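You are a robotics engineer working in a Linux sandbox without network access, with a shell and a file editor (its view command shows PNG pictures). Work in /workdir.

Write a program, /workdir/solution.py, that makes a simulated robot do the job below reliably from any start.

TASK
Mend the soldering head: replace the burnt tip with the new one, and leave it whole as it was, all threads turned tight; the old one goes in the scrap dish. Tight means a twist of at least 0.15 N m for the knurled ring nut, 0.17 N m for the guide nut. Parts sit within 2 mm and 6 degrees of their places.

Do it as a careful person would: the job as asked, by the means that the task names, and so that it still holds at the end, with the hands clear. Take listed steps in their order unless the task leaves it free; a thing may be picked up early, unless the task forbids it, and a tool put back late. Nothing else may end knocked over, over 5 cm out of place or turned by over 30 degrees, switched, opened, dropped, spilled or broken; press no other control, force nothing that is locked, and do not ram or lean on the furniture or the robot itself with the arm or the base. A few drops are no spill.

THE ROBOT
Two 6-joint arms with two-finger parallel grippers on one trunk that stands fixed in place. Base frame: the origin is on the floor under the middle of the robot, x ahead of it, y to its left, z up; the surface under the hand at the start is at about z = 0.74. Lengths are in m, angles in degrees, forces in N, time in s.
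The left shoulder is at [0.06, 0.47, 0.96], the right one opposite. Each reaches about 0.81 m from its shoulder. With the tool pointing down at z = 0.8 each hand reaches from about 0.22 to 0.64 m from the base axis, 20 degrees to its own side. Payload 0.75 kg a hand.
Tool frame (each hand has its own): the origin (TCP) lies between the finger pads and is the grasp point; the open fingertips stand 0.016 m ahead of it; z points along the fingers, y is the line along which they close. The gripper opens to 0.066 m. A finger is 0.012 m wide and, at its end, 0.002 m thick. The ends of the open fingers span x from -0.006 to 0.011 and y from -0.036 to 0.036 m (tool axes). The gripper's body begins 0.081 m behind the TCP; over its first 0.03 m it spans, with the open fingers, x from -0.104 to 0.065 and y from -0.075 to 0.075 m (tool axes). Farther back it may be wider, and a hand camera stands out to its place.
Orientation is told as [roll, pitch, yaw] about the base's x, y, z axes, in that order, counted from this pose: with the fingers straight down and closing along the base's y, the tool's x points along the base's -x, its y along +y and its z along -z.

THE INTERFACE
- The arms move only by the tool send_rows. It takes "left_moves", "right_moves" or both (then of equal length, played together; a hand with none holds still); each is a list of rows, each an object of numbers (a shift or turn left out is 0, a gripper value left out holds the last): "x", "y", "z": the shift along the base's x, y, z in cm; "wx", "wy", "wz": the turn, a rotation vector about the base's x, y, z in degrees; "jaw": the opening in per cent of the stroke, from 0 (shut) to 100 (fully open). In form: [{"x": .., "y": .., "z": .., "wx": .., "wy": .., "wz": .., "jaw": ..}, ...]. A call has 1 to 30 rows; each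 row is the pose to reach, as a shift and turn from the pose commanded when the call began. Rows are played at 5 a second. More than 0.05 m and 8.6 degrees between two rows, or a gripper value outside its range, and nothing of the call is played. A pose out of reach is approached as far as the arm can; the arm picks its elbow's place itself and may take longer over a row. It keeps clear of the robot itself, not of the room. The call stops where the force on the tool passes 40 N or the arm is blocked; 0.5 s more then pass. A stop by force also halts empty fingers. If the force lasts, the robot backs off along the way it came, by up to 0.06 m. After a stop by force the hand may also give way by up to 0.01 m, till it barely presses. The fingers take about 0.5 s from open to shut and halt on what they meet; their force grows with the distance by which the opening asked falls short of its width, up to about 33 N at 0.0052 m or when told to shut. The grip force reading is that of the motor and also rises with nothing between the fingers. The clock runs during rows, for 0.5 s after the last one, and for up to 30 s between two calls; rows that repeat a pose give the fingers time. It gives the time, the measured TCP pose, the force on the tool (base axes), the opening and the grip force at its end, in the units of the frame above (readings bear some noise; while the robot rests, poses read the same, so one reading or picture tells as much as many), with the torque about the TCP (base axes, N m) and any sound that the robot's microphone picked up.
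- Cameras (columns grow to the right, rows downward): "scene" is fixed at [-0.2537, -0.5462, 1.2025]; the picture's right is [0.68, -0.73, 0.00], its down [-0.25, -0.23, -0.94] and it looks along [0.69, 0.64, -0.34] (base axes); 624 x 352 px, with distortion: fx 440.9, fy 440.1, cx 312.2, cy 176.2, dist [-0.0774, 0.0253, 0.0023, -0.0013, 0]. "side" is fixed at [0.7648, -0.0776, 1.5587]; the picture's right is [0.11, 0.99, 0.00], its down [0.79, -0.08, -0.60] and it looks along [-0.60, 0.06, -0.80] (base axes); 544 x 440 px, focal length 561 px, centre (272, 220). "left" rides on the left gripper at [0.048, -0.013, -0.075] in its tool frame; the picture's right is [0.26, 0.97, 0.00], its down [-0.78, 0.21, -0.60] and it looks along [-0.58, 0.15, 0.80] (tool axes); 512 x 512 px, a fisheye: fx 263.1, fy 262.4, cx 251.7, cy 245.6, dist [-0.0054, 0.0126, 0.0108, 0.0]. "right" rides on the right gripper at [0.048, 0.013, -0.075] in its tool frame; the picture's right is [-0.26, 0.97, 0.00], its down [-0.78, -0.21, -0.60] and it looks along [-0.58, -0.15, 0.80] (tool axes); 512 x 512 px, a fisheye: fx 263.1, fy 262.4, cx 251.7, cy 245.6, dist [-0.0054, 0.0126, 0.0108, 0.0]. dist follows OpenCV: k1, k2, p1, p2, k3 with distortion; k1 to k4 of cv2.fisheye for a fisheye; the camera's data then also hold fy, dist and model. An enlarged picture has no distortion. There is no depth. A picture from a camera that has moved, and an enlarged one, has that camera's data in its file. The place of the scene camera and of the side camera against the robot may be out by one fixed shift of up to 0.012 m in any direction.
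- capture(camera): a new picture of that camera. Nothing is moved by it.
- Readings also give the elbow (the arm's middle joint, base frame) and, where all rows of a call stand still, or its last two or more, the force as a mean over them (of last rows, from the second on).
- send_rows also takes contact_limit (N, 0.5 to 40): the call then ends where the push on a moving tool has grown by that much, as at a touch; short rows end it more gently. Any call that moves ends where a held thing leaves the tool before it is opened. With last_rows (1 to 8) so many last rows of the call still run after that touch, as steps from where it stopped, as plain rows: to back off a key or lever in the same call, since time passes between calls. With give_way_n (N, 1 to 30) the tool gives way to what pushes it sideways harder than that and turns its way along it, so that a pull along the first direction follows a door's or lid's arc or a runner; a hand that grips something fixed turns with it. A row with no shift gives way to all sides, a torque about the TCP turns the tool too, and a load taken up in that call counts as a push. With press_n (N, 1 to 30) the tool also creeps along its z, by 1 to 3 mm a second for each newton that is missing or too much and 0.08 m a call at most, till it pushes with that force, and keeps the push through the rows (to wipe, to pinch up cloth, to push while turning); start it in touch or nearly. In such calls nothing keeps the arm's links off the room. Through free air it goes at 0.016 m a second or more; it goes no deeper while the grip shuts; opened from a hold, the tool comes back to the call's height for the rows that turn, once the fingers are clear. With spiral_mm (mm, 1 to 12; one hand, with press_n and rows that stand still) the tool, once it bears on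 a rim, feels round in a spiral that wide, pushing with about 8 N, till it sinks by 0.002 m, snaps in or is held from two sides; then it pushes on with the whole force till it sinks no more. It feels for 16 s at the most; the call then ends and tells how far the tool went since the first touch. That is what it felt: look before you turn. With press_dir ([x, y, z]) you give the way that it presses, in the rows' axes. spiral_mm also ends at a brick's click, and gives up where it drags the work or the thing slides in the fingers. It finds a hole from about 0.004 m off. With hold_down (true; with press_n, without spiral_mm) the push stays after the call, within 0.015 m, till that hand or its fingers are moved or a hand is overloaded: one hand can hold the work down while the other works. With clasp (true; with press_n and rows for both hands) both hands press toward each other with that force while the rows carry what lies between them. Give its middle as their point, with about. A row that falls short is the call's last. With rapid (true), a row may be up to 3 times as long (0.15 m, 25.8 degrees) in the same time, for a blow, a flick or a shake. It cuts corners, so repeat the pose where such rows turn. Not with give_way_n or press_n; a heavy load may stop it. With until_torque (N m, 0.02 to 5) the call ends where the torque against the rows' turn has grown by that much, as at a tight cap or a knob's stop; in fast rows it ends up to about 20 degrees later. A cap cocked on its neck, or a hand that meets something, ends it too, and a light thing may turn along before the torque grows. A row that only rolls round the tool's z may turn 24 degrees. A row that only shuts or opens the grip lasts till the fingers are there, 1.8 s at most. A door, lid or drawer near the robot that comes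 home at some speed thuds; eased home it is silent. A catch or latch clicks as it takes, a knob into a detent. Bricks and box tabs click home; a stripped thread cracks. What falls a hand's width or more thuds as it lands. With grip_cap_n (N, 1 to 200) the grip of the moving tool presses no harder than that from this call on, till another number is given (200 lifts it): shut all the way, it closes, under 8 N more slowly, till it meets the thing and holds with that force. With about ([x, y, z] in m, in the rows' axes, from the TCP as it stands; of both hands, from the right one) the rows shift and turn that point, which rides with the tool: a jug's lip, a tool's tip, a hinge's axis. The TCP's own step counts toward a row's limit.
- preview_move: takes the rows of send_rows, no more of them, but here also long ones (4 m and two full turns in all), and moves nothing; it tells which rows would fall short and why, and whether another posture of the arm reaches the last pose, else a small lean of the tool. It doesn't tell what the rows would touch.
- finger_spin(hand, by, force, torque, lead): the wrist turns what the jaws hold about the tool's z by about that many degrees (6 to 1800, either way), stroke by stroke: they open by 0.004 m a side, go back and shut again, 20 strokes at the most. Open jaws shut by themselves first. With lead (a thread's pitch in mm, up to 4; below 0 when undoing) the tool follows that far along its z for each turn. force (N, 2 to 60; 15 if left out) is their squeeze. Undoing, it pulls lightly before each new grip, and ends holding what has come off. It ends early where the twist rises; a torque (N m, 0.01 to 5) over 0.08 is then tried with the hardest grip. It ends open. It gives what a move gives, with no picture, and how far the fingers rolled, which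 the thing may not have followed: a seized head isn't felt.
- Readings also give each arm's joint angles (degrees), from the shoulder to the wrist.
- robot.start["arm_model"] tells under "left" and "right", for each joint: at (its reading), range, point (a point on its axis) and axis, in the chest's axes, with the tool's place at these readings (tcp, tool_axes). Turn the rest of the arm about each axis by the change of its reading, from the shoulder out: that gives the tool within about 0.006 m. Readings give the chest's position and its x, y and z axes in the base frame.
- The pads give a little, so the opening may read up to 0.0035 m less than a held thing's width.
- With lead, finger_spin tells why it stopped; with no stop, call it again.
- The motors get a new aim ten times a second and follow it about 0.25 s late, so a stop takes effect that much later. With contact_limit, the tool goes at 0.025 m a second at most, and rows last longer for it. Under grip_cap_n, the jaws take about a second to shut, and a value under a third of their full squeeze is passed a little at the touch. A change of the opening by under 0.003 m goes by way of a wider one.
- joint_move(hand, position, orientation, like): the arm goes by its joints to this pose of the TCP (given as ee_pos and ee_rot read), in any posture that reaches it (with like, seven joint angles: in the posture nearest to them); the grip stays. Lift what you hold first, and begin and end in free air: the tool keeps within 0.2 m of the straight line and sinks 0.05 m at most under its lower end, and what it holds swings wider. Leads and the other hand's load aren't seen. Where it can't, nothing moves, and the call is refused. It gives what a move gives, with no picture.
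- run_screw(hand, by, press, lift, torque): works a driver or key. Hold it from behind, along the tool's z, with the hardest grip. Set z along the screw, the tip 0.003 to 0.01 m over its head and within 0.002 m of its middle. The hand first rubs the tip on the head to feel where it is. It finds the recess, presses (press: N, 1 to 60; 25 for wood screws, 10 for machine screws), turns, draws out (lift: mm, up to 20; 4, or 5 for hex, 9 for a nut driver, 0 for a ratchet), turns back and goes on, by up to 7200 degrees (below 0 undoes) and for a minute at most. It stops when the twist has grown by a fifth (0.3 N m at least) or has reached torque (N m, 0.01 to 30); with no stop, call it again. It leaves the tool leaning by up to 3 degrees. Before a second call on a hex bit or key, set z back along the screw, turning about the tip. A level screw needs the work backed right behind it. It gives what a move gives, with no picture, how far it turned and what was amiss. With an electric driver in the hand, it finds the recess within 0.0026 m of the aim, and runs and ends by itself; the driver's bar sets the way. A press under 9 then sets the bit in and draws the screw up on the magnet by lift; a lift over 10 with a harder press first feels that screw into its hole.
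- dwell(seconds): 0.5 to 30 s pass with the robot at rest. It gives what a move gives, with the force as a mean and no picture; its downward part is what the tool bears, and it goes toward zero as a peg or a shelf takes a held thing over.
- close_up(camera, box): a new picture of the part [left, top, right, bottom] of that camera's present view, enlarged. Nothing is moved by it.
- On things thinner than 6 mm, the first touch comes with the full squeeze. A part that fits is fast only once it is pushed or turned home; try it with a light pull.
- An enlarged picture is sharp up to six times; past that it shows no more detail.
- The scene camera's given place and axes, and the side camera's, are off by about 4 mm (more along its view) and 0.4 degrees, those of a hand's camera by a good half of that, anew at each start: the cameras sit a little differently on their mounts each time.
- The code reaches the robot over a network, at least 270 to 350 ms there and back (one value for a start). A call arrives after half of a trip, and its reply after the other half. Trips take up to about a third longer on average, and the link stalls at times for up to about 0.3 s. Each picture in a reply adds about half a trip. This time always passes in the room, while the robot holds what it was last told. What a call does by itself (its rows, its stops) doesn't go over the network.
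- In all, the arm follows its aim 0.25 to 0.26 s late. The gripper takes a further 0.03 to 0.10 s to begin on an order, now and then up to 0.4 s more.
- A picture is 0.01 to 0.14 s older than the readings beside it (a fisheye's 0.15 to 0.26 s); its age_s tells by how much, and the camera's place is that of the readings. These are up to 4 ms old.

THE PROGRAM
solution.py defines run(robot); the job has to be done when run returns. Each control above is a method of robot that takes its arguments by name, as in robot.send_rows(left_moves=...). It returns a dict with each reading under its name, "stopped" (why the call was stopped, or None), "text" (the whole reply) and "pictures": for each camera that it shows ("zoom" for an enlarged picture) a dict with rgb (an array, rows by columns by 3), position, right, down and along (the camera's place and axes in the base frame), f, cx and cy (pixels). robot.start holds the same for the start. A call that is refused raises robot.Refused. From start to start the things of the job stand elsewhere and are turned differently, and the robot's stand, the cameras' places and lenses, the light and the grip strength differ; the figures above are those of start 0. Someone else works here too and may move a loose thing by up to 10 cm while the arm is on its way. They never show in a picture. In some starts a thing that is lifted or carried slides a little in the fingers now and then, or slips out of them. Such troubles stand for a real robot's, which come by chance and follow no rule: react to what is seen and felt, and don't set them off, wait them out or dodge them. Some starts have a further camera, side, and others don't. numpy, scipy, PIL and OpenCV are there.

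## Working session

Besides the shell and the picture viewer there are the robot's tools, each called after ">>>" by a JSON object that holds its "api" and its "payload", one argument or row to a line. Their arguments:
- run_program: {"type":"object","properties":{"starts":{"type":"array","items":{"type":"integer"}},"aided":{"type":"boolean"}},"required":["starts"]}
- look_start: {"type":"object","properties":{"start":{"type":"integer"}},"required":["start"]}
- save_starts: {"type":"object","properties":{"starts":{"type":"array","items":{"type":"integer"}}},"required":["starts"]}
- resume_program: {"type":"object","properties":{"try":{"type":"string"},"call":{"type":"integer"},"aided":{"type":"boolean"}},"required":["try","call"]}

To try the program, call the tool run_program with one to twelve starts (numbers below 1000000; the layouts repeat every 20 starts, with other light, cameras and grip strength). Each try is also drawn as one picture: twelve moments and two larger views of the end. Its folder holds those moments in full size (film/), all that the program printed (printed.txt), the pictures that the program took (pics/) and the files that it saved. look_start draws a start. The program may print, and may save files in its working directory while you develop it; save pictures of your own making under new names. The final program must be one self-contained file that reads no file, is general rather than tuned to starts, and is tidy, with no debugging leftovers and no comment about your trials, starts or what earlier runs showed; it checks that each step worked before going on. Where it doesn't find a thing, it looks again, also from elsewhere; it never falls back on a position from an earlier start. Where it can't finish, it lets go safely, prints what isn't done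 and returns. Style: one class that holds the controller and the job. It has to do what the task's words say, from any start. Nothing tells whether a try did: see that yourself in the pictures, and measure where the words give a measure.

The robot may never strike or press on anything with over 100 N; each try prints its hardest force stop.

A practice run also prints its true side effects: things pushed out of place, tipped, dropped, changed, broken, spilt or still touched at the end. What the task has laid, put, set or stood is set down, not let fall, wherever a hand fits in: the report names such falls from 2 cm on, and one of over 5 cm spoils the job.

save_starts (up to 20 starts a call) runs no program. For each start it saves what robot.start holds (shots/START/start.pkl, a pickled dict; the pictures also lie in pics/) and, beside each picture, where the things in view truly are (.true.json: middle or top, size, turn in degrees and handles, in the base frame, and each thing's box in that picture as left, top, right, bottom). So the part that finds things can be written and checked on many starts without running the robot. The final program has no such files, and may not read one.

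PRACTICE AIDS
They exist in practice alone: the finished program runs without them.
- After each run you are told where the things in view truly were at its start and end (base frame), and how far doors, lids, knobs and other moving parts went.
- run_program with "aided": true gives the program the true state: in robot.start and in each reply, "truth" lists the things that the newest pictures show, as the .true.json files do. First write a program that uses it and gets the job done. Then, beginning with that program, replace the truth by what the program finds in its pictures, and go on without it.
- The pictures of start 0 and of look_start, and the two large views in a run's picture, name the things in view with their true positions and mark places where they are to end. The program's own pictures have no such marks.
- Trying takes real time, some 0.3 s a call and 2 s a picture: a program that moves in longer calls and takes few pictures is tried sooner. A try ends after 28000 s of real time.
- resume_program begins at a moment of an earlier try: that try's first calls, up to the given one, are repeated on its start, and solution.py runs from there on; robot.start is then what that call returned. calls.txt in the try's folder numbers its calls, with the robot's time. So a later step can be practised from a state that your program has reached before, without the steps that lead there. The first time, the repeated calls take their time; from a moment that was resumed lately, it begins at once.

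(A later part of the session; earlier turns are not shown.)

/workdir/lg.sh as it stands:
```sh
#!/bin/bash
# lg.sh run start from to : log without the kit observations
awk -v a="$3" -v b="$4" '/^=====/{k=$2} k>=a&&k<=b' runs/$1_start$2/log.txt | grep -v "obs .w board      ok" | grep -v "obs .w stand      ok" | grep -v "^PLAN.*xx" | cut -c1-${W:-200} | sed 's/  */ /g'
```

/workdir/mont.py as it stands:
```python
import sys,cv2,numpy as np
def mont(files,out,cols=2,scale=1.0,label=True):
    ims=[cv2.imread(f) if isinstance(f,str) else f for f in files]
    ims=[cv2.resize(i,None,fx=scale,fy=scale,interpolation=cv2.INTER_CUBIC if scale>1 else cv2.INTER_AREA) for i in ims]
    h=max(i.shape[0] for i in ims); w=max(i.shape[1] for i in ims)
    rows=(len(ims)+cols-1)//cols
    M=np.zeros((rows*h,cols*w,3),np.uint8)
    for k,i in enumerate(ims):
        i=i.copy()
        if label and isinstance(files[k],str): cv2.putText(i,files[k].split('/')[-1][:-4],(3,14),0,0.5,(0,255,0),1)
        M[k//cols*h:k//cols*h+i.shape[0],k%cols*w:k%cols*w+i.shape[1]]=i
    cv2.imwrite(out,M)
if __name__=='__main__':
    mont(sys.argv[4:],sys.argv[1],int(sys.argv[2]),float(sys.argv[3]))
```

```bash
cd /workdir && ./lg.sh 032 52 6 6 | head -120; grep -h "obs .w scrap" runs/032_start*/log.txt | cut -c1-110 | sed 's/  */ /g' | awk '{print $6,$8,$10,$12}' | sort | uniq -c | sort -k3 | head -80
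```

```text
===== 6 scrap the burnt tip
PLAN burnt tip ('right', 'lean 35', 'scrap dish', array([-15.56, 15.56, 7.28]), 'tilt 60') 0.1s
 175 glide l tcp [-49.78 191.02 944.44] z [ 1.41 -0.36] hd -29.7 gap 26.4 F [ 4. -1.6 0.7] M [ 0.05 0.12 -0.02] q [ 33. -1. 113. 3. 64. 5.] g 0.1
 miss [-1.33 0.12 -2.31]
 177 sweep r tcp [ -7.04 -4.39 940.96] z [15.41 28.82] hd 61.7 gap 66.1 F [-1. -1.2 -1.3] M [ 0.09 -0.1 -0.01] q [58. 40. 60. 4. 46. -7.] g 0.1
 179 glide r tcp [ -5.18 -4.55 917.32] z [15.65 28.93] hd 61.4 gap 24.1 F [3.2 4.5 1.1] M [-0.11 0.07 0. ] q [58. 41. 62. 3. 42. -7.] g 0.0
 miss [-0.4 -0.05 -0.05]
 181 obs rz burnt tip ok ag 0.82 n 120 sur 0.7 [-0.05 -0.17 0.03 0.05 0.03 -0. ] 0.0s [ -4.49 -2.73 862. ] z [0. 0.] yaw 61.6 TRUE[181] [ -4. -3. 862.] yaw -89.0 tilt 0
 181 settle 1.5 calls 0 [-0.75 0.19 -2.87 -0.11 0.11 0.15] -> [-0.75 0.19 -2.87 -0.11 0.11 0.15]
 182 glide r tcp [ -5.98 -5.58 874.95] z [15.55 28.63] hd 61.4 gap 24.1 F [1.2 1.7 1.5] M [-0.15 0.08 0.03] q [58. 44. 65. 3. 37. -7.] g 0.1
 miss [0.48 1.03 1.36]
 183 settle 0.6 calls 1 [ 0.48 1.03 1.36 0.29 -0.19 0.19] -> [-0.05 0.27 0.52 -0.03 0.06 0.25]
 184 gap r tcp [ -5.69 -3.17 876.75] z [15.79 29.16] hd 61.6 gap 7.8 F [-1. -1.4 0. ] M [ 0.18 -0.13 -0.04] q [58. 44. 65. 4. 36. -8.] g 32.9
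 185 glide r tcp [ -5.76 -3.96 883.56] z [15.72 29.01] hd 61.6 gap 7.8 F [ 4.4 6.9 -1.5] M [-0.09 0.1 0. ] q [58. 43. 65. 3. 37. -7.] g 32.3
 miss [0.08 0.82 5.2 ]
 186 glide r tcp [ -6.41 -3.33 907.51] z [15.6 29.06] hd 61.5 gap 7.8 F [ 0.7 2.1 -1.4] M [ 0.12 -0.05 -0.01] q [58. 41. 63. 3. 41. -7.] g 32.5
 miss [0.75 0.19 2.66]
 187 glide r tcp [ -6.77 -3.63 977.59] z [15.42 28.79] hd 61.8 gap 7.8 F [ 0. 1.2 -1.8] M [-0.01 0. -0.02] q [58. 39. 54. 3. 53. -7.] g 33.3
 miss [0.4 0.35 2.11]
 188 sweep r tcp [ -55.68 -172.2 965.94] z [ 11.82 -20.52] hd 119.5 gap 7.8 F [1. 2.1 0. ] M [-0.12 0.12 0. ] q [ 62. 35. 60. -21. 98. -60.] g 33.1
 189 obs rw stand NO ag 0.69 n 23 sur 0.6 [-0.95 0.33 -0.09 0.04 0.15 0.03] 0.0s
 189 obs rw scrap dish ok ag 0.62 n 40 sur 2.3 [ 0.49 -0.82 -1.95 0.02 -0.02 0.64] 0.0s [ -46.79 -185.62 747.75] z [0.04 0.03] yaw 90.2 TRUE[189] [ -45. -185. 758.] yaw -90.0 tilt 0
 190 glide r tcp [ -55.66 -172.07 803.55] z [ 12.02 -20.53] hd 119.8 gap 7.8 F [ 1.8 2.7 -1. ] M [-0.03 0.06 -0.03] q [ 62. 45. 73. -21. 76. -52.] g 33.2
 miss [-0.08 0.12 0.69]
 191 obs rw stand NO ag 0.04 n 57 sur 0.1 [ 0.09 0.02 0.11 0.01 -0. -0.01] 0.1s
 191 obs rw scrap dish ok ag 0.55 n 134 sur 2.6 [ 0. -0.39 -1.98 -0.04 -0.19 0.14] 0.0s [ -46.59 -185.66 747.47] z [ 0.03 -0.06] yaw 90.3 TRUE[191] [ -45. -185. 758.] yaw -90.0 tilt 0
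 192 obs rz burnt tip ok ag 0.74 n 164 sur 2.2 [ 0.33 0.9 0.34 0.47 -0.31 -0.27] 0.1s [ -49.01 -182.28 794.97] z [-24.38 42.97] yaw 119.2 TRUE[192] [ -49. -183. 795.] yaw -11.0 tilt 60
 193 settle 3.0 calls 1 [ 0.76 0.12 -5.04 -0.4 -0.04 0.83] -> [ 0.02 -1.4 1.52 -0.22 -0.13 0.09]
 194 glide r tcp [ -54.02 -169.37 781.27] z [ 12.32 -20.26] hd 120.5 gap 7.8 F [-1.5 -2.5 1.1] M [-0.02 0. 0. ] q [ 62. 48. 72. -21. 74. -52.] g 32.9
 miss [-0.62 -2.76 -4.66]
 195 glide r tcp [ -54.12 -169.44 780.08] z [ 13. -20.26] hd 120.9 gap 7.8 F [-1.4 -1.3 2.3] M [-0.1 -0.15 0. ] q [ 62. 48. 73. -22. 73. -52.] g 32.6
 miss [-0.63 -2.68 -4.5 ]
 196 gap r tcp [ -54.22 -169.76 779.77] z [ 12.58 -20.21] hd 120.6 gap 23.8 F [-2.4 -3.7 1.2] M [ 0.12 -0.09 0.04] q [ 62. 48. 73. -22. 73. -52.] g 0.0
 197 glide r tcp [ -54.14 -168.25 813.39] z [ 12.51 -19.93] hd 120.6 gap 23.8 F [ 3.3 5.9 -0.7] M [-0.14 0.12 -0.08] q [ 62. 45. 72. -21. 77. -53.] g 0.0
 miss [-0.05 -1.56 1.4 ]
 198 obs rw stand NO ag 0.38 n 51 sur 0.7 [ 0.18 0.13 0.14 0.03 0.01 -0.01] 0.1s
 199 obs rz burnt tip NO ag 0.42 n 210 sur 0.9 [-0.92 0.73 -1.4 3.05 -0.08 0.12] 0.2s [ -49.94 -176.12 756.45] z [-29.57 49.04] yaw -58.9 TRUE[199] [ -49. -177. 757.] yaw 41.0 tilt 92
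!!!!! TROUBLE 199 Trouble('the burnt tip is not seen where it was set down') ['<lambda>:1513', 'scrap:1383', 'carry:1345', 'see_resting:1324']
FIND 199 burnt tip
 200 glide r tcp [ -53.53 -167.47 942.55] z [ 12.59 -19.38] hd 120.6 gap 23.8 F [3.6 5.8 1.3] M [-0.11 0.09 -0.07] q [ 62. 36. 63. -20. 94. -60.] g 0.0
 miss [ 0.35 -0.66 -1.08]
 201 sweep r tcp [ -49.05 -176.36 943.43] z [0.29 0.01] hd 52.6 gap 23.8 F [-1.5 -0.4 -1. ] M [ 0.08 -0.1 -0.01] q [53. 26. 75. 0. 78. -2.] g 0.1
 202 gap r tcp [ -49.35 -176.56 944.13] z [ 0.09 -0.1 ] hd 52.6 gap 65.8 F [-2.8 -3.6 -1.9] M [ 0.1 -0.14 0.01] q [53. 26. 75. 0. 79. -2.] g 0.1
 204 obs rz burnt tip NO ag 0.14 n 120 sur 3.3 [ 2.28 -0.32 -0.13 -0.5 -3.84 -0.04] 0.1s [ -4.58 -2.65 862. ] z [0. 0.] yaw 1.6 TRUE[204] [ -49. -177. 757.] yaw 41.0 tilt 92
 205 obs rz burnt tip NO ag 0.10 n 142 sur 3.4 [ 1.09 1.17 3.03 4.05 -5.24 -0.02] 0.1s [ -4.58 -2.65 887.4 ] z [0. 0.] yaw 1.6 TRUE[205] [ -49. -177. 757.] yaw 41.0 tilt 92
 206 obs rz burnt tip NO ag 0.00 n 0 sur 0.0 [-0. -0. 0. 0. 0. 0.] 0.0s [-56.8 193.81 781.1 ] z [0.34 0.14] yaw -30.2 TRUE[206] [ -49. -177. 757.] yaw 41.0 tilt 92
search 3.0s 0.80/56[ -12. -148. 755.] t92 0.62/71[ -33. -208. 757.] t92 0.62/72[ -33. -208. 757.] t92 0.62/72[ -36. -204. 757.] t92
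 208 obs rz burnt tip ok ag 0.65 n 153 sur 0.5 [ 0.68 0.38 -0.36 -0.49 -0.09 -0.01] 0.1s [ -11.24 -177.63 753.93] z [ 1.09 -57.26] yaw 90.9 TRUE[208] [ -49. -177. 757.] yaw 41.0 tilt 92
FOUND 208 burnt tip board [ -11.24 -177.63 753.93] z [ 1.09 -57.26] yaw 90.9 tilt 92 TRUE[208] [ -49. -177. 757.] yaw 41.0 tilt 92
PLAN burnt tip None 0.5s
PLAN burnt tip None 0.5s
PLAN burnt tip None 0.5s
PLAN burnt tip None 0.4s
PLAN burnt tip None 0.1s
PLAN burnt tip None 0.1s
PLAN burnt tip None 0.2s
PLAN burnt tip None 0.2s
PLAN burnt tip None 0.3s
!!!!! TROUBLE 208 Trouble('no arm can take the burnt tip') ['<lambda>:1513', 'scrap:1383', 'carry:1333']
PLAN burnt tip None 0.5s
PLAN burnt tip None 0.5s
PLAN burnt tip None 0.5s
PLAN burnt tip None 0.4s
PLAN burnt tip None 0.1s
PLAN burnt tip None 0.1s
PLAN burnt tip None 0.2s
PLAN burnt tip None 0.2s
PLAN burnt tip None 0.3s
!!!!! TROUBLE 208 Trouble('no arm can take the burnt tip') ['<lambda>:1513', 'scrap:1383', 'carry:1333']
PLAN burnt tip None 0.5s
PLAN burnt tip None 0.5s
PLAN burnt tip None 0.5s
PLAN burnt tip None 0.4s
PLAN burnt tip None 0.1s
PLAN burnt tip None 0.1s
PLAN burnt tip None 0.2s
PLAN burnt tip None 0.2s
PLAN burnt tip None 0.3s
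!!!!! TROUBLE 208 Trouble('no arm can take the burnt tip') ['<lambda>:1513', 'scrap:1383', 'carry:1333']
PLAN burnt tip None 0.5s
PLAN burnt tip None 0.5s
PLAN burnt tip None 0.5s
PLAN burnt tip None 0.4s
PLAN burnt tip None 0.1s
PLAN burnt tip None 0.1s
PLAN burnt tip None 0.2s
PLAN burnt tip None 0.2s
PLAN burnt tip None 0.3s
!!!!! TROUBLE 208 Trouble('no arm can take the burnt tip') ['<lambda>:1513', 'scrap:1383', 'carry:1333']
PLAN burnt tip None 0.5s
PLAN burnt tip None 0.5s
PLAN burnt tip None 0.5s
PLAN burnt tip None 0.4s
PLAN burnt tip None 0.1s
PLAN burnt tip None 0.1s
PLAN burnt tip None 0.2s
PLAN burnt tip None 0.2s
PLAN burnt tip None 0.3s
!!!!! TROUBLE 208 Trouble('no arm can take the burnt tip') ['<lambda>:1513', 'scrap:1383', 'carry:1333']
MARK 7 209 t 465.2 wall 03:49:46
      1 NO 0.21 218 3.1
      1 NO 0.22 227 2.3
      1 NO 0.25 222 3.5
      1 NO 0.32 220 3.7
      1 NO 0.32 224 3.1
      1 NO 0.32 294 2.4
      1 NO 0.33 221 3.7
      1 NO 0.33 284 2.0
      1 NO 0.34 288 1.6
      1 ok 0.36 276 1.6
      1 ok 0.38 291 2.9
      1 ok 0.38 293 2.0
      1 ok 0.39 293 3.5
      1 ok 0.40 270 1.4
      1 NO 0.40 89 1.1
      1 NO 0.41 115 1.6
      1 ok 0.41 268 1.3
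      1 ok 0.47 103 1.3
      1 ok 0.47 124 1.1
      1 ok 0.48 48 0.6
      1 ok 0.55 134 2.6
      1 ok 0.56 87 1.5
      1 ok 0.57 52 1.1
      1 ok 0.58 102 1.4
      1 ok 0.58 106 1.0
      1 ok 0.59 124 0.8
      1 ok 0.59 44 1.3
      1 ok 0.59 69 1.0
      1 ok 0.59 73 1.5
      1 ok 0.60 102 1.3
      1 ok 0.60 124 0.7
      1 ok 0.60 90 2.2
      1 ok 0.61 100 2.0
      1 ok 0.61 45 1.0
      1 ok 0.61 52 0.6
      1 ok 0.61 79 0.9
      1 ok 0.62 102 1.9
      1 ok 0.62 141 1.7
      1 ok 0.62 40 2.3
      1 ok 0.62 53 1.1
      1 ok 0.62 53 1.5
      1 ok 0.62 56 1.6
      1 ok 0.63 101 1.2
      1 ok 0.63 150 1.6
      1 ok 0.64 101 1.8
      1 ok 0.64 108 0.9
      1 ok 0.64 118 0.9
      1 NO 0.64 142 7.6
      1 ok 0.65 102 0.5
      1 ok 0.65 54 1.2
      1 ok 0.66 112 0.7
      1 ok 0.66 55 0.8
      1 ok 0.67 76 1.2
      1 ok 0.67 84 1.4
      1 ok 0.67 98 1.3
      1 ok 0.70 134 3.8
      1 ok 0.71 83 2.1
      1 ok 0.71 91 2.2
      1 ok 0.73 136 3.2
      1 ok 0.73 84 1.7
      1 ok 0.73 89 2.4
      1 ok 0.74 127 4.9
      1 ok 0.76 51 1.3
```

```bash
cd /workdir && python mont.py v/a.png 3 1 runs/032_start23/d0168_lw.jpg runs/032_start23/d0170_lw.jpg runs/032_start52/d0199_rz.jpg runs/032_start52/d0203_rw.jpg runs/032_start52/d0207_rz.jpg runs/032_start52/d0208_rz.jpg; cat src/vision.py
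```

```text
# ---------------------------------------------------------------- pictures

def view_of(picture):
    """A picture with its lens; points are given to it in the camera's own axes."""
    rgb = np.asarray(picture["rgb"], np.float32)
    axes = np.array([picture["right"], picture["down"], picture["along"]], float).T
    told = pose(np.array(picture["position"]) * 1000, Rotation.from_matrix(axes).as_matrix())
    return Record(rgb=rgb, smooth=cv2.GaussianBlur(rgb, (0, 0), 0.7), told=told, maps={},
                  of_interest=np.ones(rgb.shape[:2], np.uint8),
                  grain=0.7 if picture.get("model") else 1.0,
                  size=np.array(rgb.shape[1::-1]), model=picture.get("model"), dist=picture.get("dist"),
                  focal=np.array([picture["f"], picture.get("fy", picture["f"])]),
                  centre=np.array([picture["cx"], picture["cy"]]) - 0.5)


def project(view, points):
    """Pixels of points in camera axes; what lies behind the lens goes far outside."""
    points = np.asarray(points, float)
    flat, depth = points[..., :2], points[..., 2:]
    k = view.dist
    if view.model == "fisheye":
        radius = np.maximum(np.linalg.norm(flat, axis=-1, keepdims=True), 1e-9)
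        angle = np.arctan2(radius, depth)
        a2 = angle * angle
        plane = flat / radius * angle * (1 + a2 * (k[0] + a2 * (k[1] + a2 * (k[2] + a2 * k[3]))))
    else:
        plane = flat / np.maximum(depth, 1e-3)
        if view.model == "radial":
            u, v = plane[..., :1], plane[..., 1:]
            r2 = np.minimum(u * u + v * v, 1.5)
            plane = plane * (1 + r2 * (k[0] + r2 * (k[1] + r2 * k[4]))) + np.concatenate(
                [2 * k[2] * u * v + k[3] * (r2 + 2 * u * u), k[2] * (r2 + 2 * v * v) + 2 * k[3] * u * v], -1)
    return np.clip(plane * view.focal + view.centre, -1e4, 1e4)


def in_picture(view, pixels, margin=3):
    """Which pixels lie in the usable part of a picture."""
    good = ((pixels > margin) & (pixels < view.size - 1 - margin)).all(-1)
    if view.model == "fisheye":
        good &= np.linalg.norm(pixels - view.centre, axis=-1) < 1.02 * view.focal[0]
    return good


def outline(view, place, solids, others=(), spacing=4.0):
    """Visible edge points of solids whose frame has the pose `place` in camera axes.

    `others` are (pose, solids) pairs of things that may stand in front of them.
    """
    eye = inverse(place)[:3, 3]
    lines, owner = lines_of(solids, eye)
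    span = lines[:, 1] - lines[:, 0]
    near = unit(lines - eye)
    seen = np.linalg.norm(near[:, 1] - near[:, 0], axis=1) * view.focal[0] / spacing
    marks = np.r_[0, np.cumsum(np.minimum(seen, 300))]
    steps = np.arange(0.5, marks[-1])
    line = np.searchsorted(marks, steps) - 1
    share = (steps - marks[line]) / (marks[line + 1] - marks[line])
    points = lines[line, 0] + span[line] * share[:, None]
    pixels = project(view, apply(place, points))
    keep = np.flatnonzero(in_picture(view, pixels))
    keep = keep[~hidden(points[keep], eye, solids)]
    for other_place, other in others:
        into = inverse(other_place)
        keep = keep[~hidden(apply(into @ place, points[keep]), into[:3, 3], other)]
    points, pixels, line = points[keep], pixels[keep], line[keep]
    tangents = unit(span[line])
    along = unit(project(view, apply(place, points + 0.1 * tangents)) - pixels)
    return Record(points=points, tangents=tangents, pixels=pixels, normals=along[:, ::-1] * [1, -1],
                  owner=owner[line])


def thinned(edge, most=120):
    few = slice(None, None, 1 + len(edge.points) // most)
    return Record(**{name: values[few] for name, values in vars(edge).items()})


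def find_edges(view, edge, reach, count=4):
    """For each outline point, the offsets and strengths of the best picture edges across it."""
    offsets = np.arange(-reach - 1.0, reach + 1.01, 0.5)
    across = edge.pixels[:, None] + offsets[None, :, None] * edge.normals[:, None]
    along = (edge.normals[:, ::-1] * [1, -1])[:, None]
    colours = sum(cv2.remap(view.smooth, (across + side * along).astype(np.float32), None, cv2.INTER_CUBIC,
                            borderMode=cv2.BORDER_REPLICATE) for side in (-1.3, 0, 1.3)) / 3
    slope = np.linalg.norm(colours[:, 2:] - colours[:, :-2], axis=2) / math.sqrt(3)
    before, middle, after = slope[:, :-2], slope[:, 1:-1], slope[:, 2:]
    peaks = np.where((middle >= before) & (middle > after) & in_picture(view, across[:, 2:-2], 1), middle, 0)
    fine = offsets[2:-2] + 0.25 * (after - before) / np.maximum(2 * middle - before - after, 1e-3)
    best = np.argsort(-peaks, axis=1)[:, :count]
    return np.take_along_axis(fine, best, 1), np.take_along_axis(peaks, best, 1)


def match(misses, strengths, blur):
    """Expected miss and trust of each outline point, given the picture edges near it."""
    vote = np.minimum(np.maximum(strengths - 1.5, 0), 14) * np.exp(-0.5 * (misses / blur) ** 2)
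    total = vote.sum(1)
    return (vote * misses).sum(1) / np.maximum(total, 1e-9), total / (total + 3.0)


def fit_pose(view, start, expected, doubt, body, others):
    """Pose in camera axes, near `start`, at which a body's outline lies on the picture's edges.

    `doubt` is the covariance of the body's shift and turn, in its own axes, around `expected`.
    """
    place, stiffness = start, np.linalg.inv(doubt)
    nudges = np.r_[np.zeros((1, 6)), np.eye(6) * 0.01]
    for blur in (2.5, 1.5, 1.0, view.grain, view.grain):
        edge = outline(view, place, body.solids, others, max(3.0, 1.5 * blur))
        if len(edge.points) < 8:
            return Record(place=place, agreement=0.0, points=len(edge.points), doubt=doubt)
        offsets, strengths = find_edges(view, edge, math.ceil(2.5 * blur))
        for _ in range(4):
            moved = np.array([((project(view, apply(near, edge.points)) - edge.pixels) * edge.normals).sum(1)
                              for near in stepped(place, nudges, body.middle)])
            slopes = (moved[1:] - moved[0]).T / 0.01
            miss, trust = match(offsets - moved[0][:, None], strengths, blur)
            weighted = slopes.T * trust / (4 * blur ** 2)
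            information = stiffness + weighted @ slopes
            step = np.linalg.solve(information, weighted @ miss - stiffness @ offset(expected, place, body.middle))
            place = place @ about(body.middle, step[3:], step[:3])
    return Record(place=place, agreement=np.mean(trust * (np.abs(miss) < 1.2 * blur)), points=len(miss),
                  doubt=np.linalg.inv(information))


def edge_maps(view, blur):
    """For eight directions, how much edge of that direction lies near each pixel."""
    if not view.maps:
        dx = cv2.Sobel(view.smooth, cv2.CV_32F, 1, 0) / 8
        dy = cv2.Sobel(view.smooth, cv2.CV_32F, 0, 1) / 8
        xx, yy, xy = (dx * dx).mean(2), (dy * dy).mean(2), (dx * dy).mean(2)
        strength = np.clip((np.sqrt(xx + yy) - 2.0) / 5.0, 0, 1) * view.of_interest
        doubled = np.arctan2(2 * xy, xx - yy)
        fits = (np.maximum(np.cos(doubled - np.float32(k * np.pi / 4)), 0) for k in range(8))
        view.maps[0] = [strength * (fit * fit * fit - 0.21) for fit in fits]
    if blur not in view.maps:
        view.maps[blur] = np.array([cv2.GaussianBlur(sharp, (0, 0), blur) for sharp in view.maps[0]])
    return view.maps[blur]


def overlook(view, things):
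    """Keeps the outlines of known things, (pose, solids) pairs, out of a view's edge maps."""
    for place, solids in things:
        for u, v in outline(view, place, solids, things, 3).pixels:
            cv2.circle(view.of_interest, (round(u), round(v)), 3, 0, -1)


def edge_scores(view, blur, places, edge):
    """How well edge points agree with the picture for each of many poses in camera axes."""
    maps, scores = edge_maps(view, blur), []
    for chunk in np.array_split(places, 1 + len(places) * len(edge.points) // 100000):
        turns = chunk[:, :3, :3].transpose(0, 2, 1)
        spots = edge.points @ turns + chunk[:, None, :3, 3]
        pixels = project(view, spots)
        along = project(view, spots + edge.tangents @ turns) - pixels
        direction = np.rint(np.arctan2(-along[..., 0], along[..., 1]) * 8 / np.pi).astype(int) % 8
        at = np.rint(np.clip(pixels, 0, view.size - 1)).astype(int)
        scores.append((maps[direction, at[..., 1], at[..., 0]] * in_picture(view, pixels)).sum(1))
    return np.concatenate(scores)


def track(view, expected, doubt, body, others):
    """Finds a body near its expected pose: by trying poses within the doubt, then by fitting."""
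    edge = outline(view, expected, body.solids, others, 6)
    if len(edge.points) < 6:
        return Record(place=expected, agreement=0.0, points=0, doubt=doubt)
    edge = thinned(edge)
    root = np.linalg.cholesky(doubt).T
    shifts = [project(view, apply(near, edge.points)) - edge.pixels for near in stepped(expected, root, body.middle)]
    spread = math.sqrt(np.square((shifts * edge.normals).sum(2)).sum(0).mean())
    random, best, scale = np.random.default_rng(0), np.zeros((1, 6)), 1.3
    while spread * scale > 2.5:
        count = 2500 if spread * scale > 8 else 600
        tried = np.r_[best, best[random.integers(len(best), size=count)] + scale * random.normal(size=(count, 6))]
        blur = 5 if spread * scale > 16 else 3 if spread * scale > 6 else 2
        scores = edge_scores(view, blur, stepped(expected, tried @ root, body.middle), edge)
        scores -= 0.01 * scores.max() * np.square(tried).sum(1)
        best, scale = tried[np.argsort(-scores)[:8]], scale * 0.35
    start = stepped(expected, best[:1] @ root, body.middle)[0]
    return fit_pose(view, start, expected, doubt, body, others)


def search(view, back, places, tile, step, spread, body, others):
    """Fits, the best first, of a body that lies near one of the places, each standing for a level square tile.

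    `back` leads from the axes of the places, in which the body's `spread` is told, to those of the camera.
    """
    across = np.arange(-tile / 2, tile / 2, step) + step / 2
    shifts = np.array([back @ pose(shift) for shift in lattice(across, across)])
    found = []
    for place in places:
        edge = outline(view, back @ place, body.solids, others, 6)
        if len(edge.points) > 10:
            few = thinned(edge)
            scores = edge_scores(view, 3, shifts @ place, few) * math.sqrt(len(edge.points)) / len(few.points)
            into = adjoint(pose(turn=place[:3, :3].T))
            found.append((scores.max(), shifts[scores.argmax()] @ place, into @ np.diag(np.square(spread)) @ into.T))
    found.sort(key=lambda candidate: -candidate[0])
    fits = [track(view, place, doubt, body, others) for _, place, doubt in found[:8]]
    return sorted(fits, key=lambda fit: -fit.agreement * fit.points ** 0.25)


def red_patch(view, back, around, reach=320, step=2):
    """Pose and sides of the largest red rectangle on the level plane through a point."""
    across = np.arange(-reach, reach, step)
    pixels = project(view, apply(back, around + lattice(across, across))).reshape(len(across), -1, 2)
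    red, green, blue = cv2.remap(view.smooth, pixels.astype(np.float32), None, cv2.INTER_LINEAR).transpose(2, 0, 1)
    mask = (red - 2 * green + blue > 0.13 * (red + green + blue)) & (red > 1.25 * blue + 10) & in_picture(view, pixels)
    mask = cv2.morphologyEx(mask.astype(np.uint8), cv2.MORPH_OPEN, np.ones((2, 2), np.uint8))
    contours = cv2.findContours(mask, cv2.RETR_EXTERNAL, cv2.CHAIN_APPROX_SIMPLE)[0]
    if not contours:
        return None
    middle, sides, angle = cv2.minAreaRect(max(contours, key=cv2.contourArea))
    place = pose(around + np.r_[np.array(middle) * step - reach, 0], (angle + 90 * (sides[0] < sides[1])) * EZ)
    return Record(place=place, sides=np.sort(sides)[::-1] * step)
```

View /workdir/v/a.png

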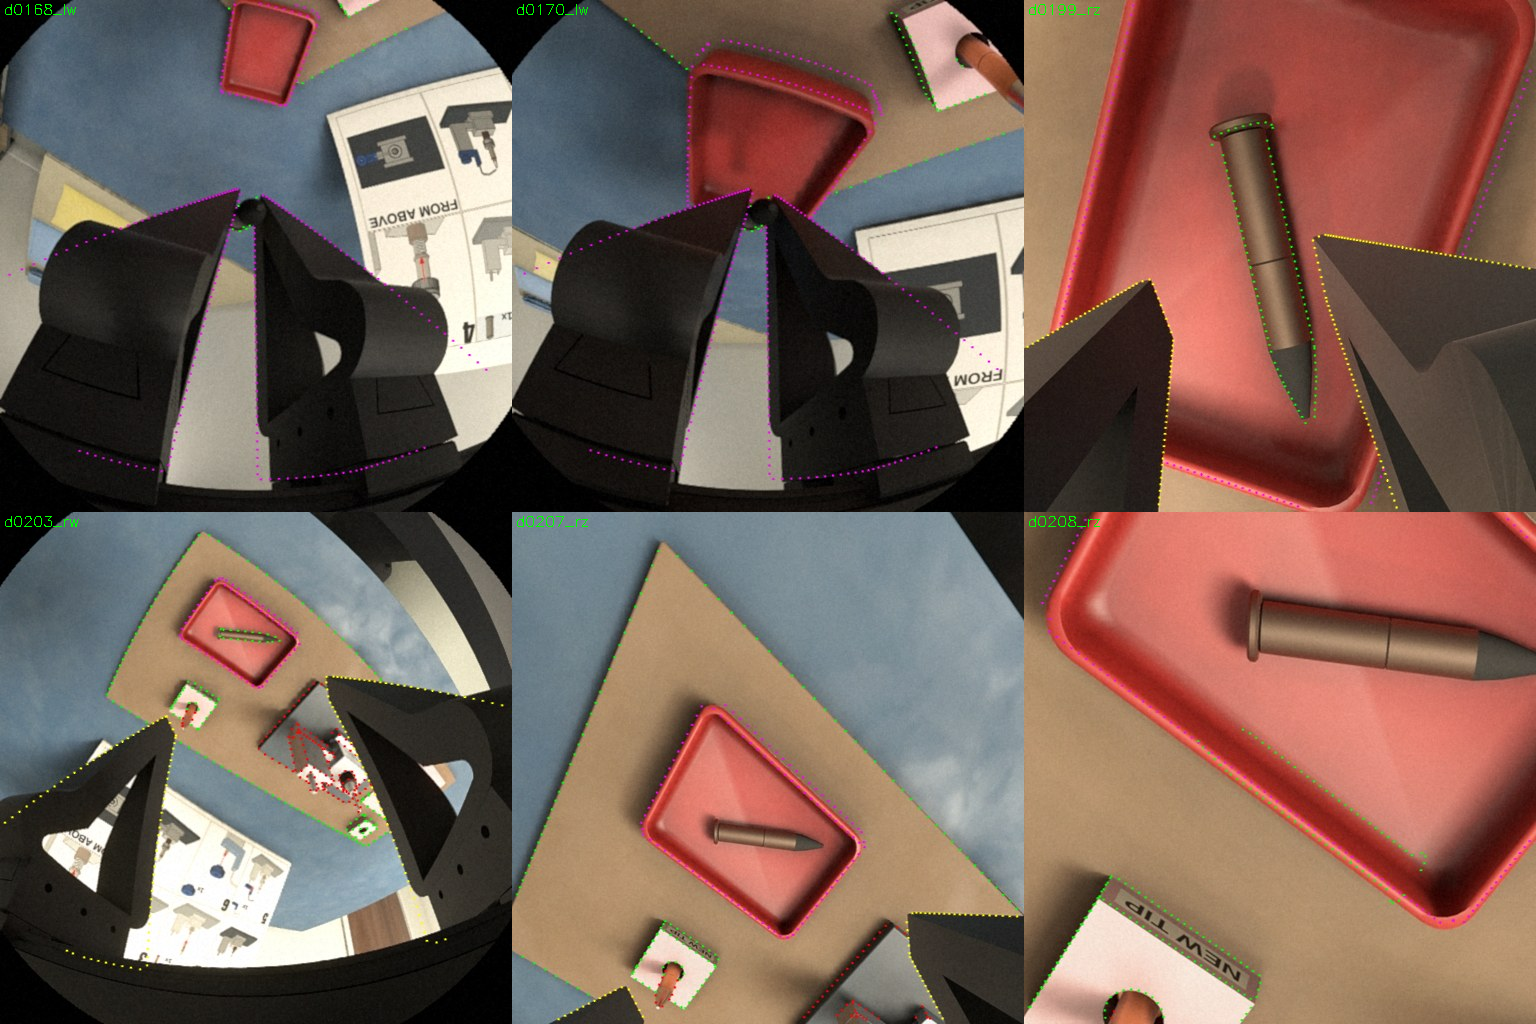

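```bash
cd /workdir && grep -n "TROUBLE\|STOP\|SOUND\|FOUND" runs/032_start{21,25,27,28,45,46,47,49,53,54}/log.txt | grep -v "twist\|torque" | cut -c1-220; ./lg.sh 032 45 11 11 | head -40
```

```text
runs/032_start21/log.txt:298:  STOP 237 send_rows stopped in row 3 (right hand): it sank and bears again, or is held from two sides; the commanded pose is now the measured one
runs/032_start21/log.txt:306:!!!!! TROUBLE 240 Trouble('the new tip does not go on') ['<lambda>:1514', 'fit:1396', 'carry:1343', 'put:1308']
runs/032_start21/log.txt:320:  STOP 252 send_rows stopped in row 3 (right hand): it sank and bears again, or is held from two sides; the commanded pose is now the measured one
runs/032_start21/log.txt:328:!!!!! TROUBLE 255 Trouble('the new tip does not go on') ['<lambda>:1514', 'fit:1396', 'carry:1343', 'put:1308']
runs/032_start25/log.txt:216:!!!!! TROUBLE 156 Trouble('the burnt tip came along in the sleeve') ['bare_tip:1366']
runs/032_start27/log.txt:247:!!!!! TROUBLE 192 Trouble('the scrap dish is not where it was') ['<lambda>:1513', 'scrap:1383', 'carry:1343', 'put:1305', 'line_up:1272', 'look_at:1264']
runs/032_start27/log.txt:255:FOUND 195 scrap dish board [  32.41 -254.71  747.9 ] z [-0.03  0.  ] yaw 10.2 tilt 0 TRUE[195] [  34. -254.  758.] yaw 10.0 tilt 0
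runs/032_start27/log.txt:265:!!!!! TROUBLE 199 Trouble('the scrap dish is not where it was') ['<lambda>:1513', 'scrap:1383', 'carry:1343', 'put:1305', 'line_up:1272', 'look_at:1264']
runs/032_start27/log.txt:273:FOUND 202 scrap dish board [  32.8  -254.68  747.88] z [0.07 0.02] yaw 10.1 tilt 0 TRUE[202] [  34. -254.  758.] yaw 10.0 tilt 0
runs/032_start27/log.txt:283:!!!!! TROUBLE 206 Trouble('the scrap dish is not where it was') ['<lambda>:1513', 'scrap:1383', 'carry:1343', 'put:1305', 'line_up:1272', 'look_at:1264']
runs/032_start27/log.txt:291:FOUND 209 scrap dish board [  32.5  -253.59  747.94] z [0.07 0.08] yaw 10.7 tilt 0 TRUE[209] [  34. -254.  758.] yaw 10.0 tilt 0
runs/032_start45/log.txt:247:!!!!! TROUBLE 195 Trouble('the scrap dish is not where it was') ['<lambda>:1513', 'scrap:1383', 'carry:1343', 'put:1305', 'line_up:1272', 'look_at:1264']
runs/032_start45/log.txt:255:FOUND 198 scrap dish board [ -28.4  -168.68  747.98] z [ 0.02 -0.03] yaw 75.0 tilt 0 TRUE[198] [ -29. -169.  758.] yaw 75.0 tilt 0
runs/032_start45/log.txt:473:!!!!! TROUBLE 379 Trouble('the guide nut is not where it was') ['<lambda>:1518', 'fit:1396', 'carry:1334', 'take:1237', 'reach_round:1223']
runs/032_start45/log.txt:488:FOUND 390 guide nut board [ 20.82 133.91 757.66] z [ 0.98 -0.26] yaw -0.2 tilt 1 TRUE[390] [ 21. 134. 758.] yaw 97.0 tilt 0
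runs/032_start49/log.txt:263:!!!!! TROUBLE 195 Trouble('the burnt tip is not seen where it was set down') ['<lambda>:1513', 'scrap:1383', 'carry:1345', 'see_resting:1324']
runs/032_start49/log.txt:276:FOUND 204 burnt tip board [ -26.71 -223.3   757.19] z [52.99 21.65] yaw -158.5 tilt 93 TRUE[204] [ -26. -224.  757.] yaw -57.0 tilt 92
runs/032_start49/log.txt:310:  STOP 225 send_rows stopped in row 3 (right hand): it sank and bears again, or is held from two sides; the commanded pose is now the measured one
runs/032_start49/log.txt:318:!!!!! TROUBLE 228 Trouble('the new tip does not go on') ['<lambda>:1514', 'fit:1396', 'carry:1343', 'put:1308']
runs/032_start49/log.txt:332:  STOP 239 send_rows stopped in row 3 (right hand): it sank and bears again, or is held from two sides; the commanded pose is now the measured one
runs/032_start49/log.txt:340:!!!!! TROUBLE 242 Trouble('the new tip does not go on') ['<lambda>:1514', 'fit:1396', 'carry:1343', 'put:1308']
===== 11 fit the guide nut
PLAN guide nut ('left', 'lean 0', 'stand', array([ 0., -70., 864.]), 'tilt 0') 0.0s
 374 glide l tcp [ -3.23 -54.54 939.89] z [ 0.99 -0.75] hd -89.4 gap 32.4 F [ 3.9 -4.7 0.7] M [ 0.09 0. -0.01] q [ 51. 40. 51. 4. 86. -36.] g 0.1
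 miss [ 0.11 -0.51 1.09]
 375 sweep l tcp [-60.41 144.33 943.73] z [ 0.16 -0.45] hd -44.8 gap 32.4 F [-2.5 2.2 -2.3] M [-0.05 -0.18 -0.02] q [ 39. 4. 108. 4. 66. -4.] g 0.1
 377 glide l tcp [-60.12 146.22 790.24] z [-0.15 -0.22] hd -44.8 gap 32.4 F [-2.4 2. -1.4] M [-0.01 -0.05 -0.04] q [ 39. 21. 118. 5. 39. -5.] g 0.0
 miss [ 0.61 -1.51 -0.19]
 379 obs lz guide nut NO ag 0.03 n 447 sur 1.2 [-0.41 0.02 0.03 -0.01 -0.06 -0. ] 0.1s [-59.57 144.67 758.05] z [0.2 0.07] yaw -44.9 TRUE[379] [ 21. 134. 758.] yaw 97.0 tilt 0
!!!!! TROUBLE 379 Trouble('the guide nut is not where it was') ['<lambda>:1518', 'fit:1396', 'carry:1334', 'take:1237', 'reach_round:1223']
FIND 379 guide nut
 380 glide l tcp [-59.56 147.06 943.86] z [ 0.61 -0.45] hd -44.8 gap 32.4 F [-1.5 0.5 -1.8] M [-0.08 -0.15 0.01] q [ 39. 3. 108. 4. 66. -4.] g 0.1
 miss [-0.39 -0.03 -3.19]
 381 sweep l tcp [-57.8 144.38 942.73] z [-0. -0.22] hd -40.3 gap 32.4 F [ 2.3 -1.7 1.2] M [ 0.11 0.15 -0.04] q [ 39. 4. 107. 4. 67. -0.] g 0.0
 382 gap l tcp [-57.55 144.85 942.6 ] z [0.2 0.01] hd -40.3 gap 65.9 F [ 1.6 -1.1 0.3] M [0.04 0.07 0.02] q [ 39. 4. 107. 4. 67. 0.] g 0.1
 384 obs lz guide nut NO ag 0.00 n 0 sur 0.0 [ 0. -0. -0. 0. 0. 0.] 0.0s [ -3.09 -70.04 871. ] z [0. 0.] yaw 0.6 TRUE[384] [ 21. 134. 758.] yaw 97.0 tilt 0
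 385 obs lz guide nut NO ag 0.00 n 0 sur 0.0 [ 0. -0. -0. 0. 0. 0.] 0.0s [ -3.09 -70.04 871. ] z [0. 0.] yaw 0.6 TRUE[385] [ 21. 134. 758.] yaw 97.0 tilt 0
search 2.3s 0.33/51[ 1. 113. 760.] t90 0.32/43[ 3. 112. 761.] t90 0.25/48[ -9. 101. 760.] t90 0.25/49[-28. 101. 760.] t90
search 2.1s 0.39/59[-53. 79. 774.] t90 0.38/49[-123. -24. 761.] t91 0.36/58[-49. 79. 774.] t91 0.34/53[-65. 76. 760.] t89
search 2.1s 0.37/43[-200. 123. 752.] t90 0.36/43[-209. 132. 752.] t90 0.32/40[-204. 113. 752.] t90 0.29/39[-199. 116. 753.] t90
search 2.4s 0.79/103[ 21. 134. 750.] t1 0.76/89[ 23. 133. 765.] t179 0.43/73[ 13. 136. 763.] t91 0.40/76[ 31. 132. 763.] t89
 390 obs lz guide nut ok ag 0.80 n 234 sur 0.5 [-0.41 0.13 0.69 -0.04 0.07 -0.29] 0.1s [ 20.82 133.91 757.66] z [ 0.98 -0.26] yaw -0.2 TRUE[390] [ 21. 134. 758.] yaw 97.0 tilt 0
FOUND 390 guide nut board [ 20.82 133.91 757.66] z [ 0.98 -0.26] yaw -0.2 tilt 1 TRUE[390] [ 21. 134. 758.] yaw 97.0 tilt 0
PLAN guide nut ('left', 'lean 0', 'stand', array([ 0., -70., 864.]), 'tilt 0') 0.0s
 391 sweep l tcp [ 21.78 133.74 941.74] z [-0.86 0.14] hd -30.2 gap 65.9 F [-2. 2.5 -1.3] M [-0.15 -0.07 0.04] q [33. 17. 89. 4. 73. 4.] g 0.0
 393 glide l tcp [ 19.59 134.35 790.01] z [-0.98 0.44] hd -30.4 gap 32.0 F [-4.1 2.7 0.2] M [-0.1 -0.13 0.02] q [33. 31. 99. 4. 49. 4.] g 0.1
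 miss [ 1.49 -0.56 -0.31]
 395 obs lz guide nut ok ag 0.72 n 449 sur 0.8 [-0.38 -0.07 0.61 0.23 -0.04 -0.46] 0.1s [ 20.58 133.96 758.1 ] z [ 0.85 -0.39] yaw -30.7 TRUE[395] [ 21. 134. 758.] yaw 97.0 tilt 0
 395 settle 1.5 calls 0 [ 0.42 -1.18 -3.31 -0.1 -0.02 -0.34] -> [ 0.42 -1.18 -3.31 -0.1 -0.02 -0.34]
 396 glide l tcp [ 21.15 133.37 771.56] z [-0.9 0.32] hd -30.8 gap 32.0 F [-0.8 -0.1 0.4] M [0.05 0.07 0.01] q [33. 34. 99. 4. 47. 4.] g 0.1
 miss [-0.36 0.51 0.54]
 398 settle 0.6 calls 2 [-0.36 0.51 0.54 0.07 -0.06 0.14] -> [-0.11 -0.46 0.59 -0.2 -0.11 -0.17]
 399 gap l tcp [ 20.12 134.25 771.6 ] z [-1.18 0.59] hd -30.4 gap 23.8 F [-1.2 1. -0.3] M [-0.06 -0.19 -0.03] q [33. 34. 99. 4. 47. 4.] g 33.2
 400 glide l tcp [ 20.41 133.83 781.89] z [-1.27 0.62] hd -30.4 gap 23.8 F [ 1.6 -1. -1. ] M [0.07 0.12 0. ] q [33. 32. 99. 4. 49. 4.] g 32.8
 miss [-0.27 0.41 1.72]
 401 glide l tcp [ 19.05 135.45 791.04] z [-1.53 0.95] hd -30.2 gap 23.8 F [-0.5 -0.3 -1.8] M [0.03 0.06 0.03] q [33. 31. 99. 4. 50. 4.] g 32.6
 miss [ 1.14 -1.25 2.56]
 402 glide l tcp [ 19.22 136.59 956.98] z [-1.48 0.98] hd -30.1 gap 23.8 F [-2. 1.2 -2.5] M [-0.12 -0.16 0.03] q [33. 17. 87. 4. 76. 4.] g 33.4
 miss [-0.16 -1.15 -2.6 ]
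 403 sweep l tcp [ -4.51 -69.41 954.1 ] z [-0.3 0.42] hd -59.3 gap 23.8 F [ 0.5 -0.2 0.9] M [ 0.07 -0.04 0. ] q [52. 47. 37. 4. 96. -5.] g 32.5
 405 glide l tcp [ -3.51 -68.22 896.7 ] z [-0.37 0.66] hd -59.3 gap 23.8 F [ 2.3 -1.9 -0.1] M [ 0.14 0.07 -0.01] q [52. 47. 48. 4. 85. -6.] g 33.6
```

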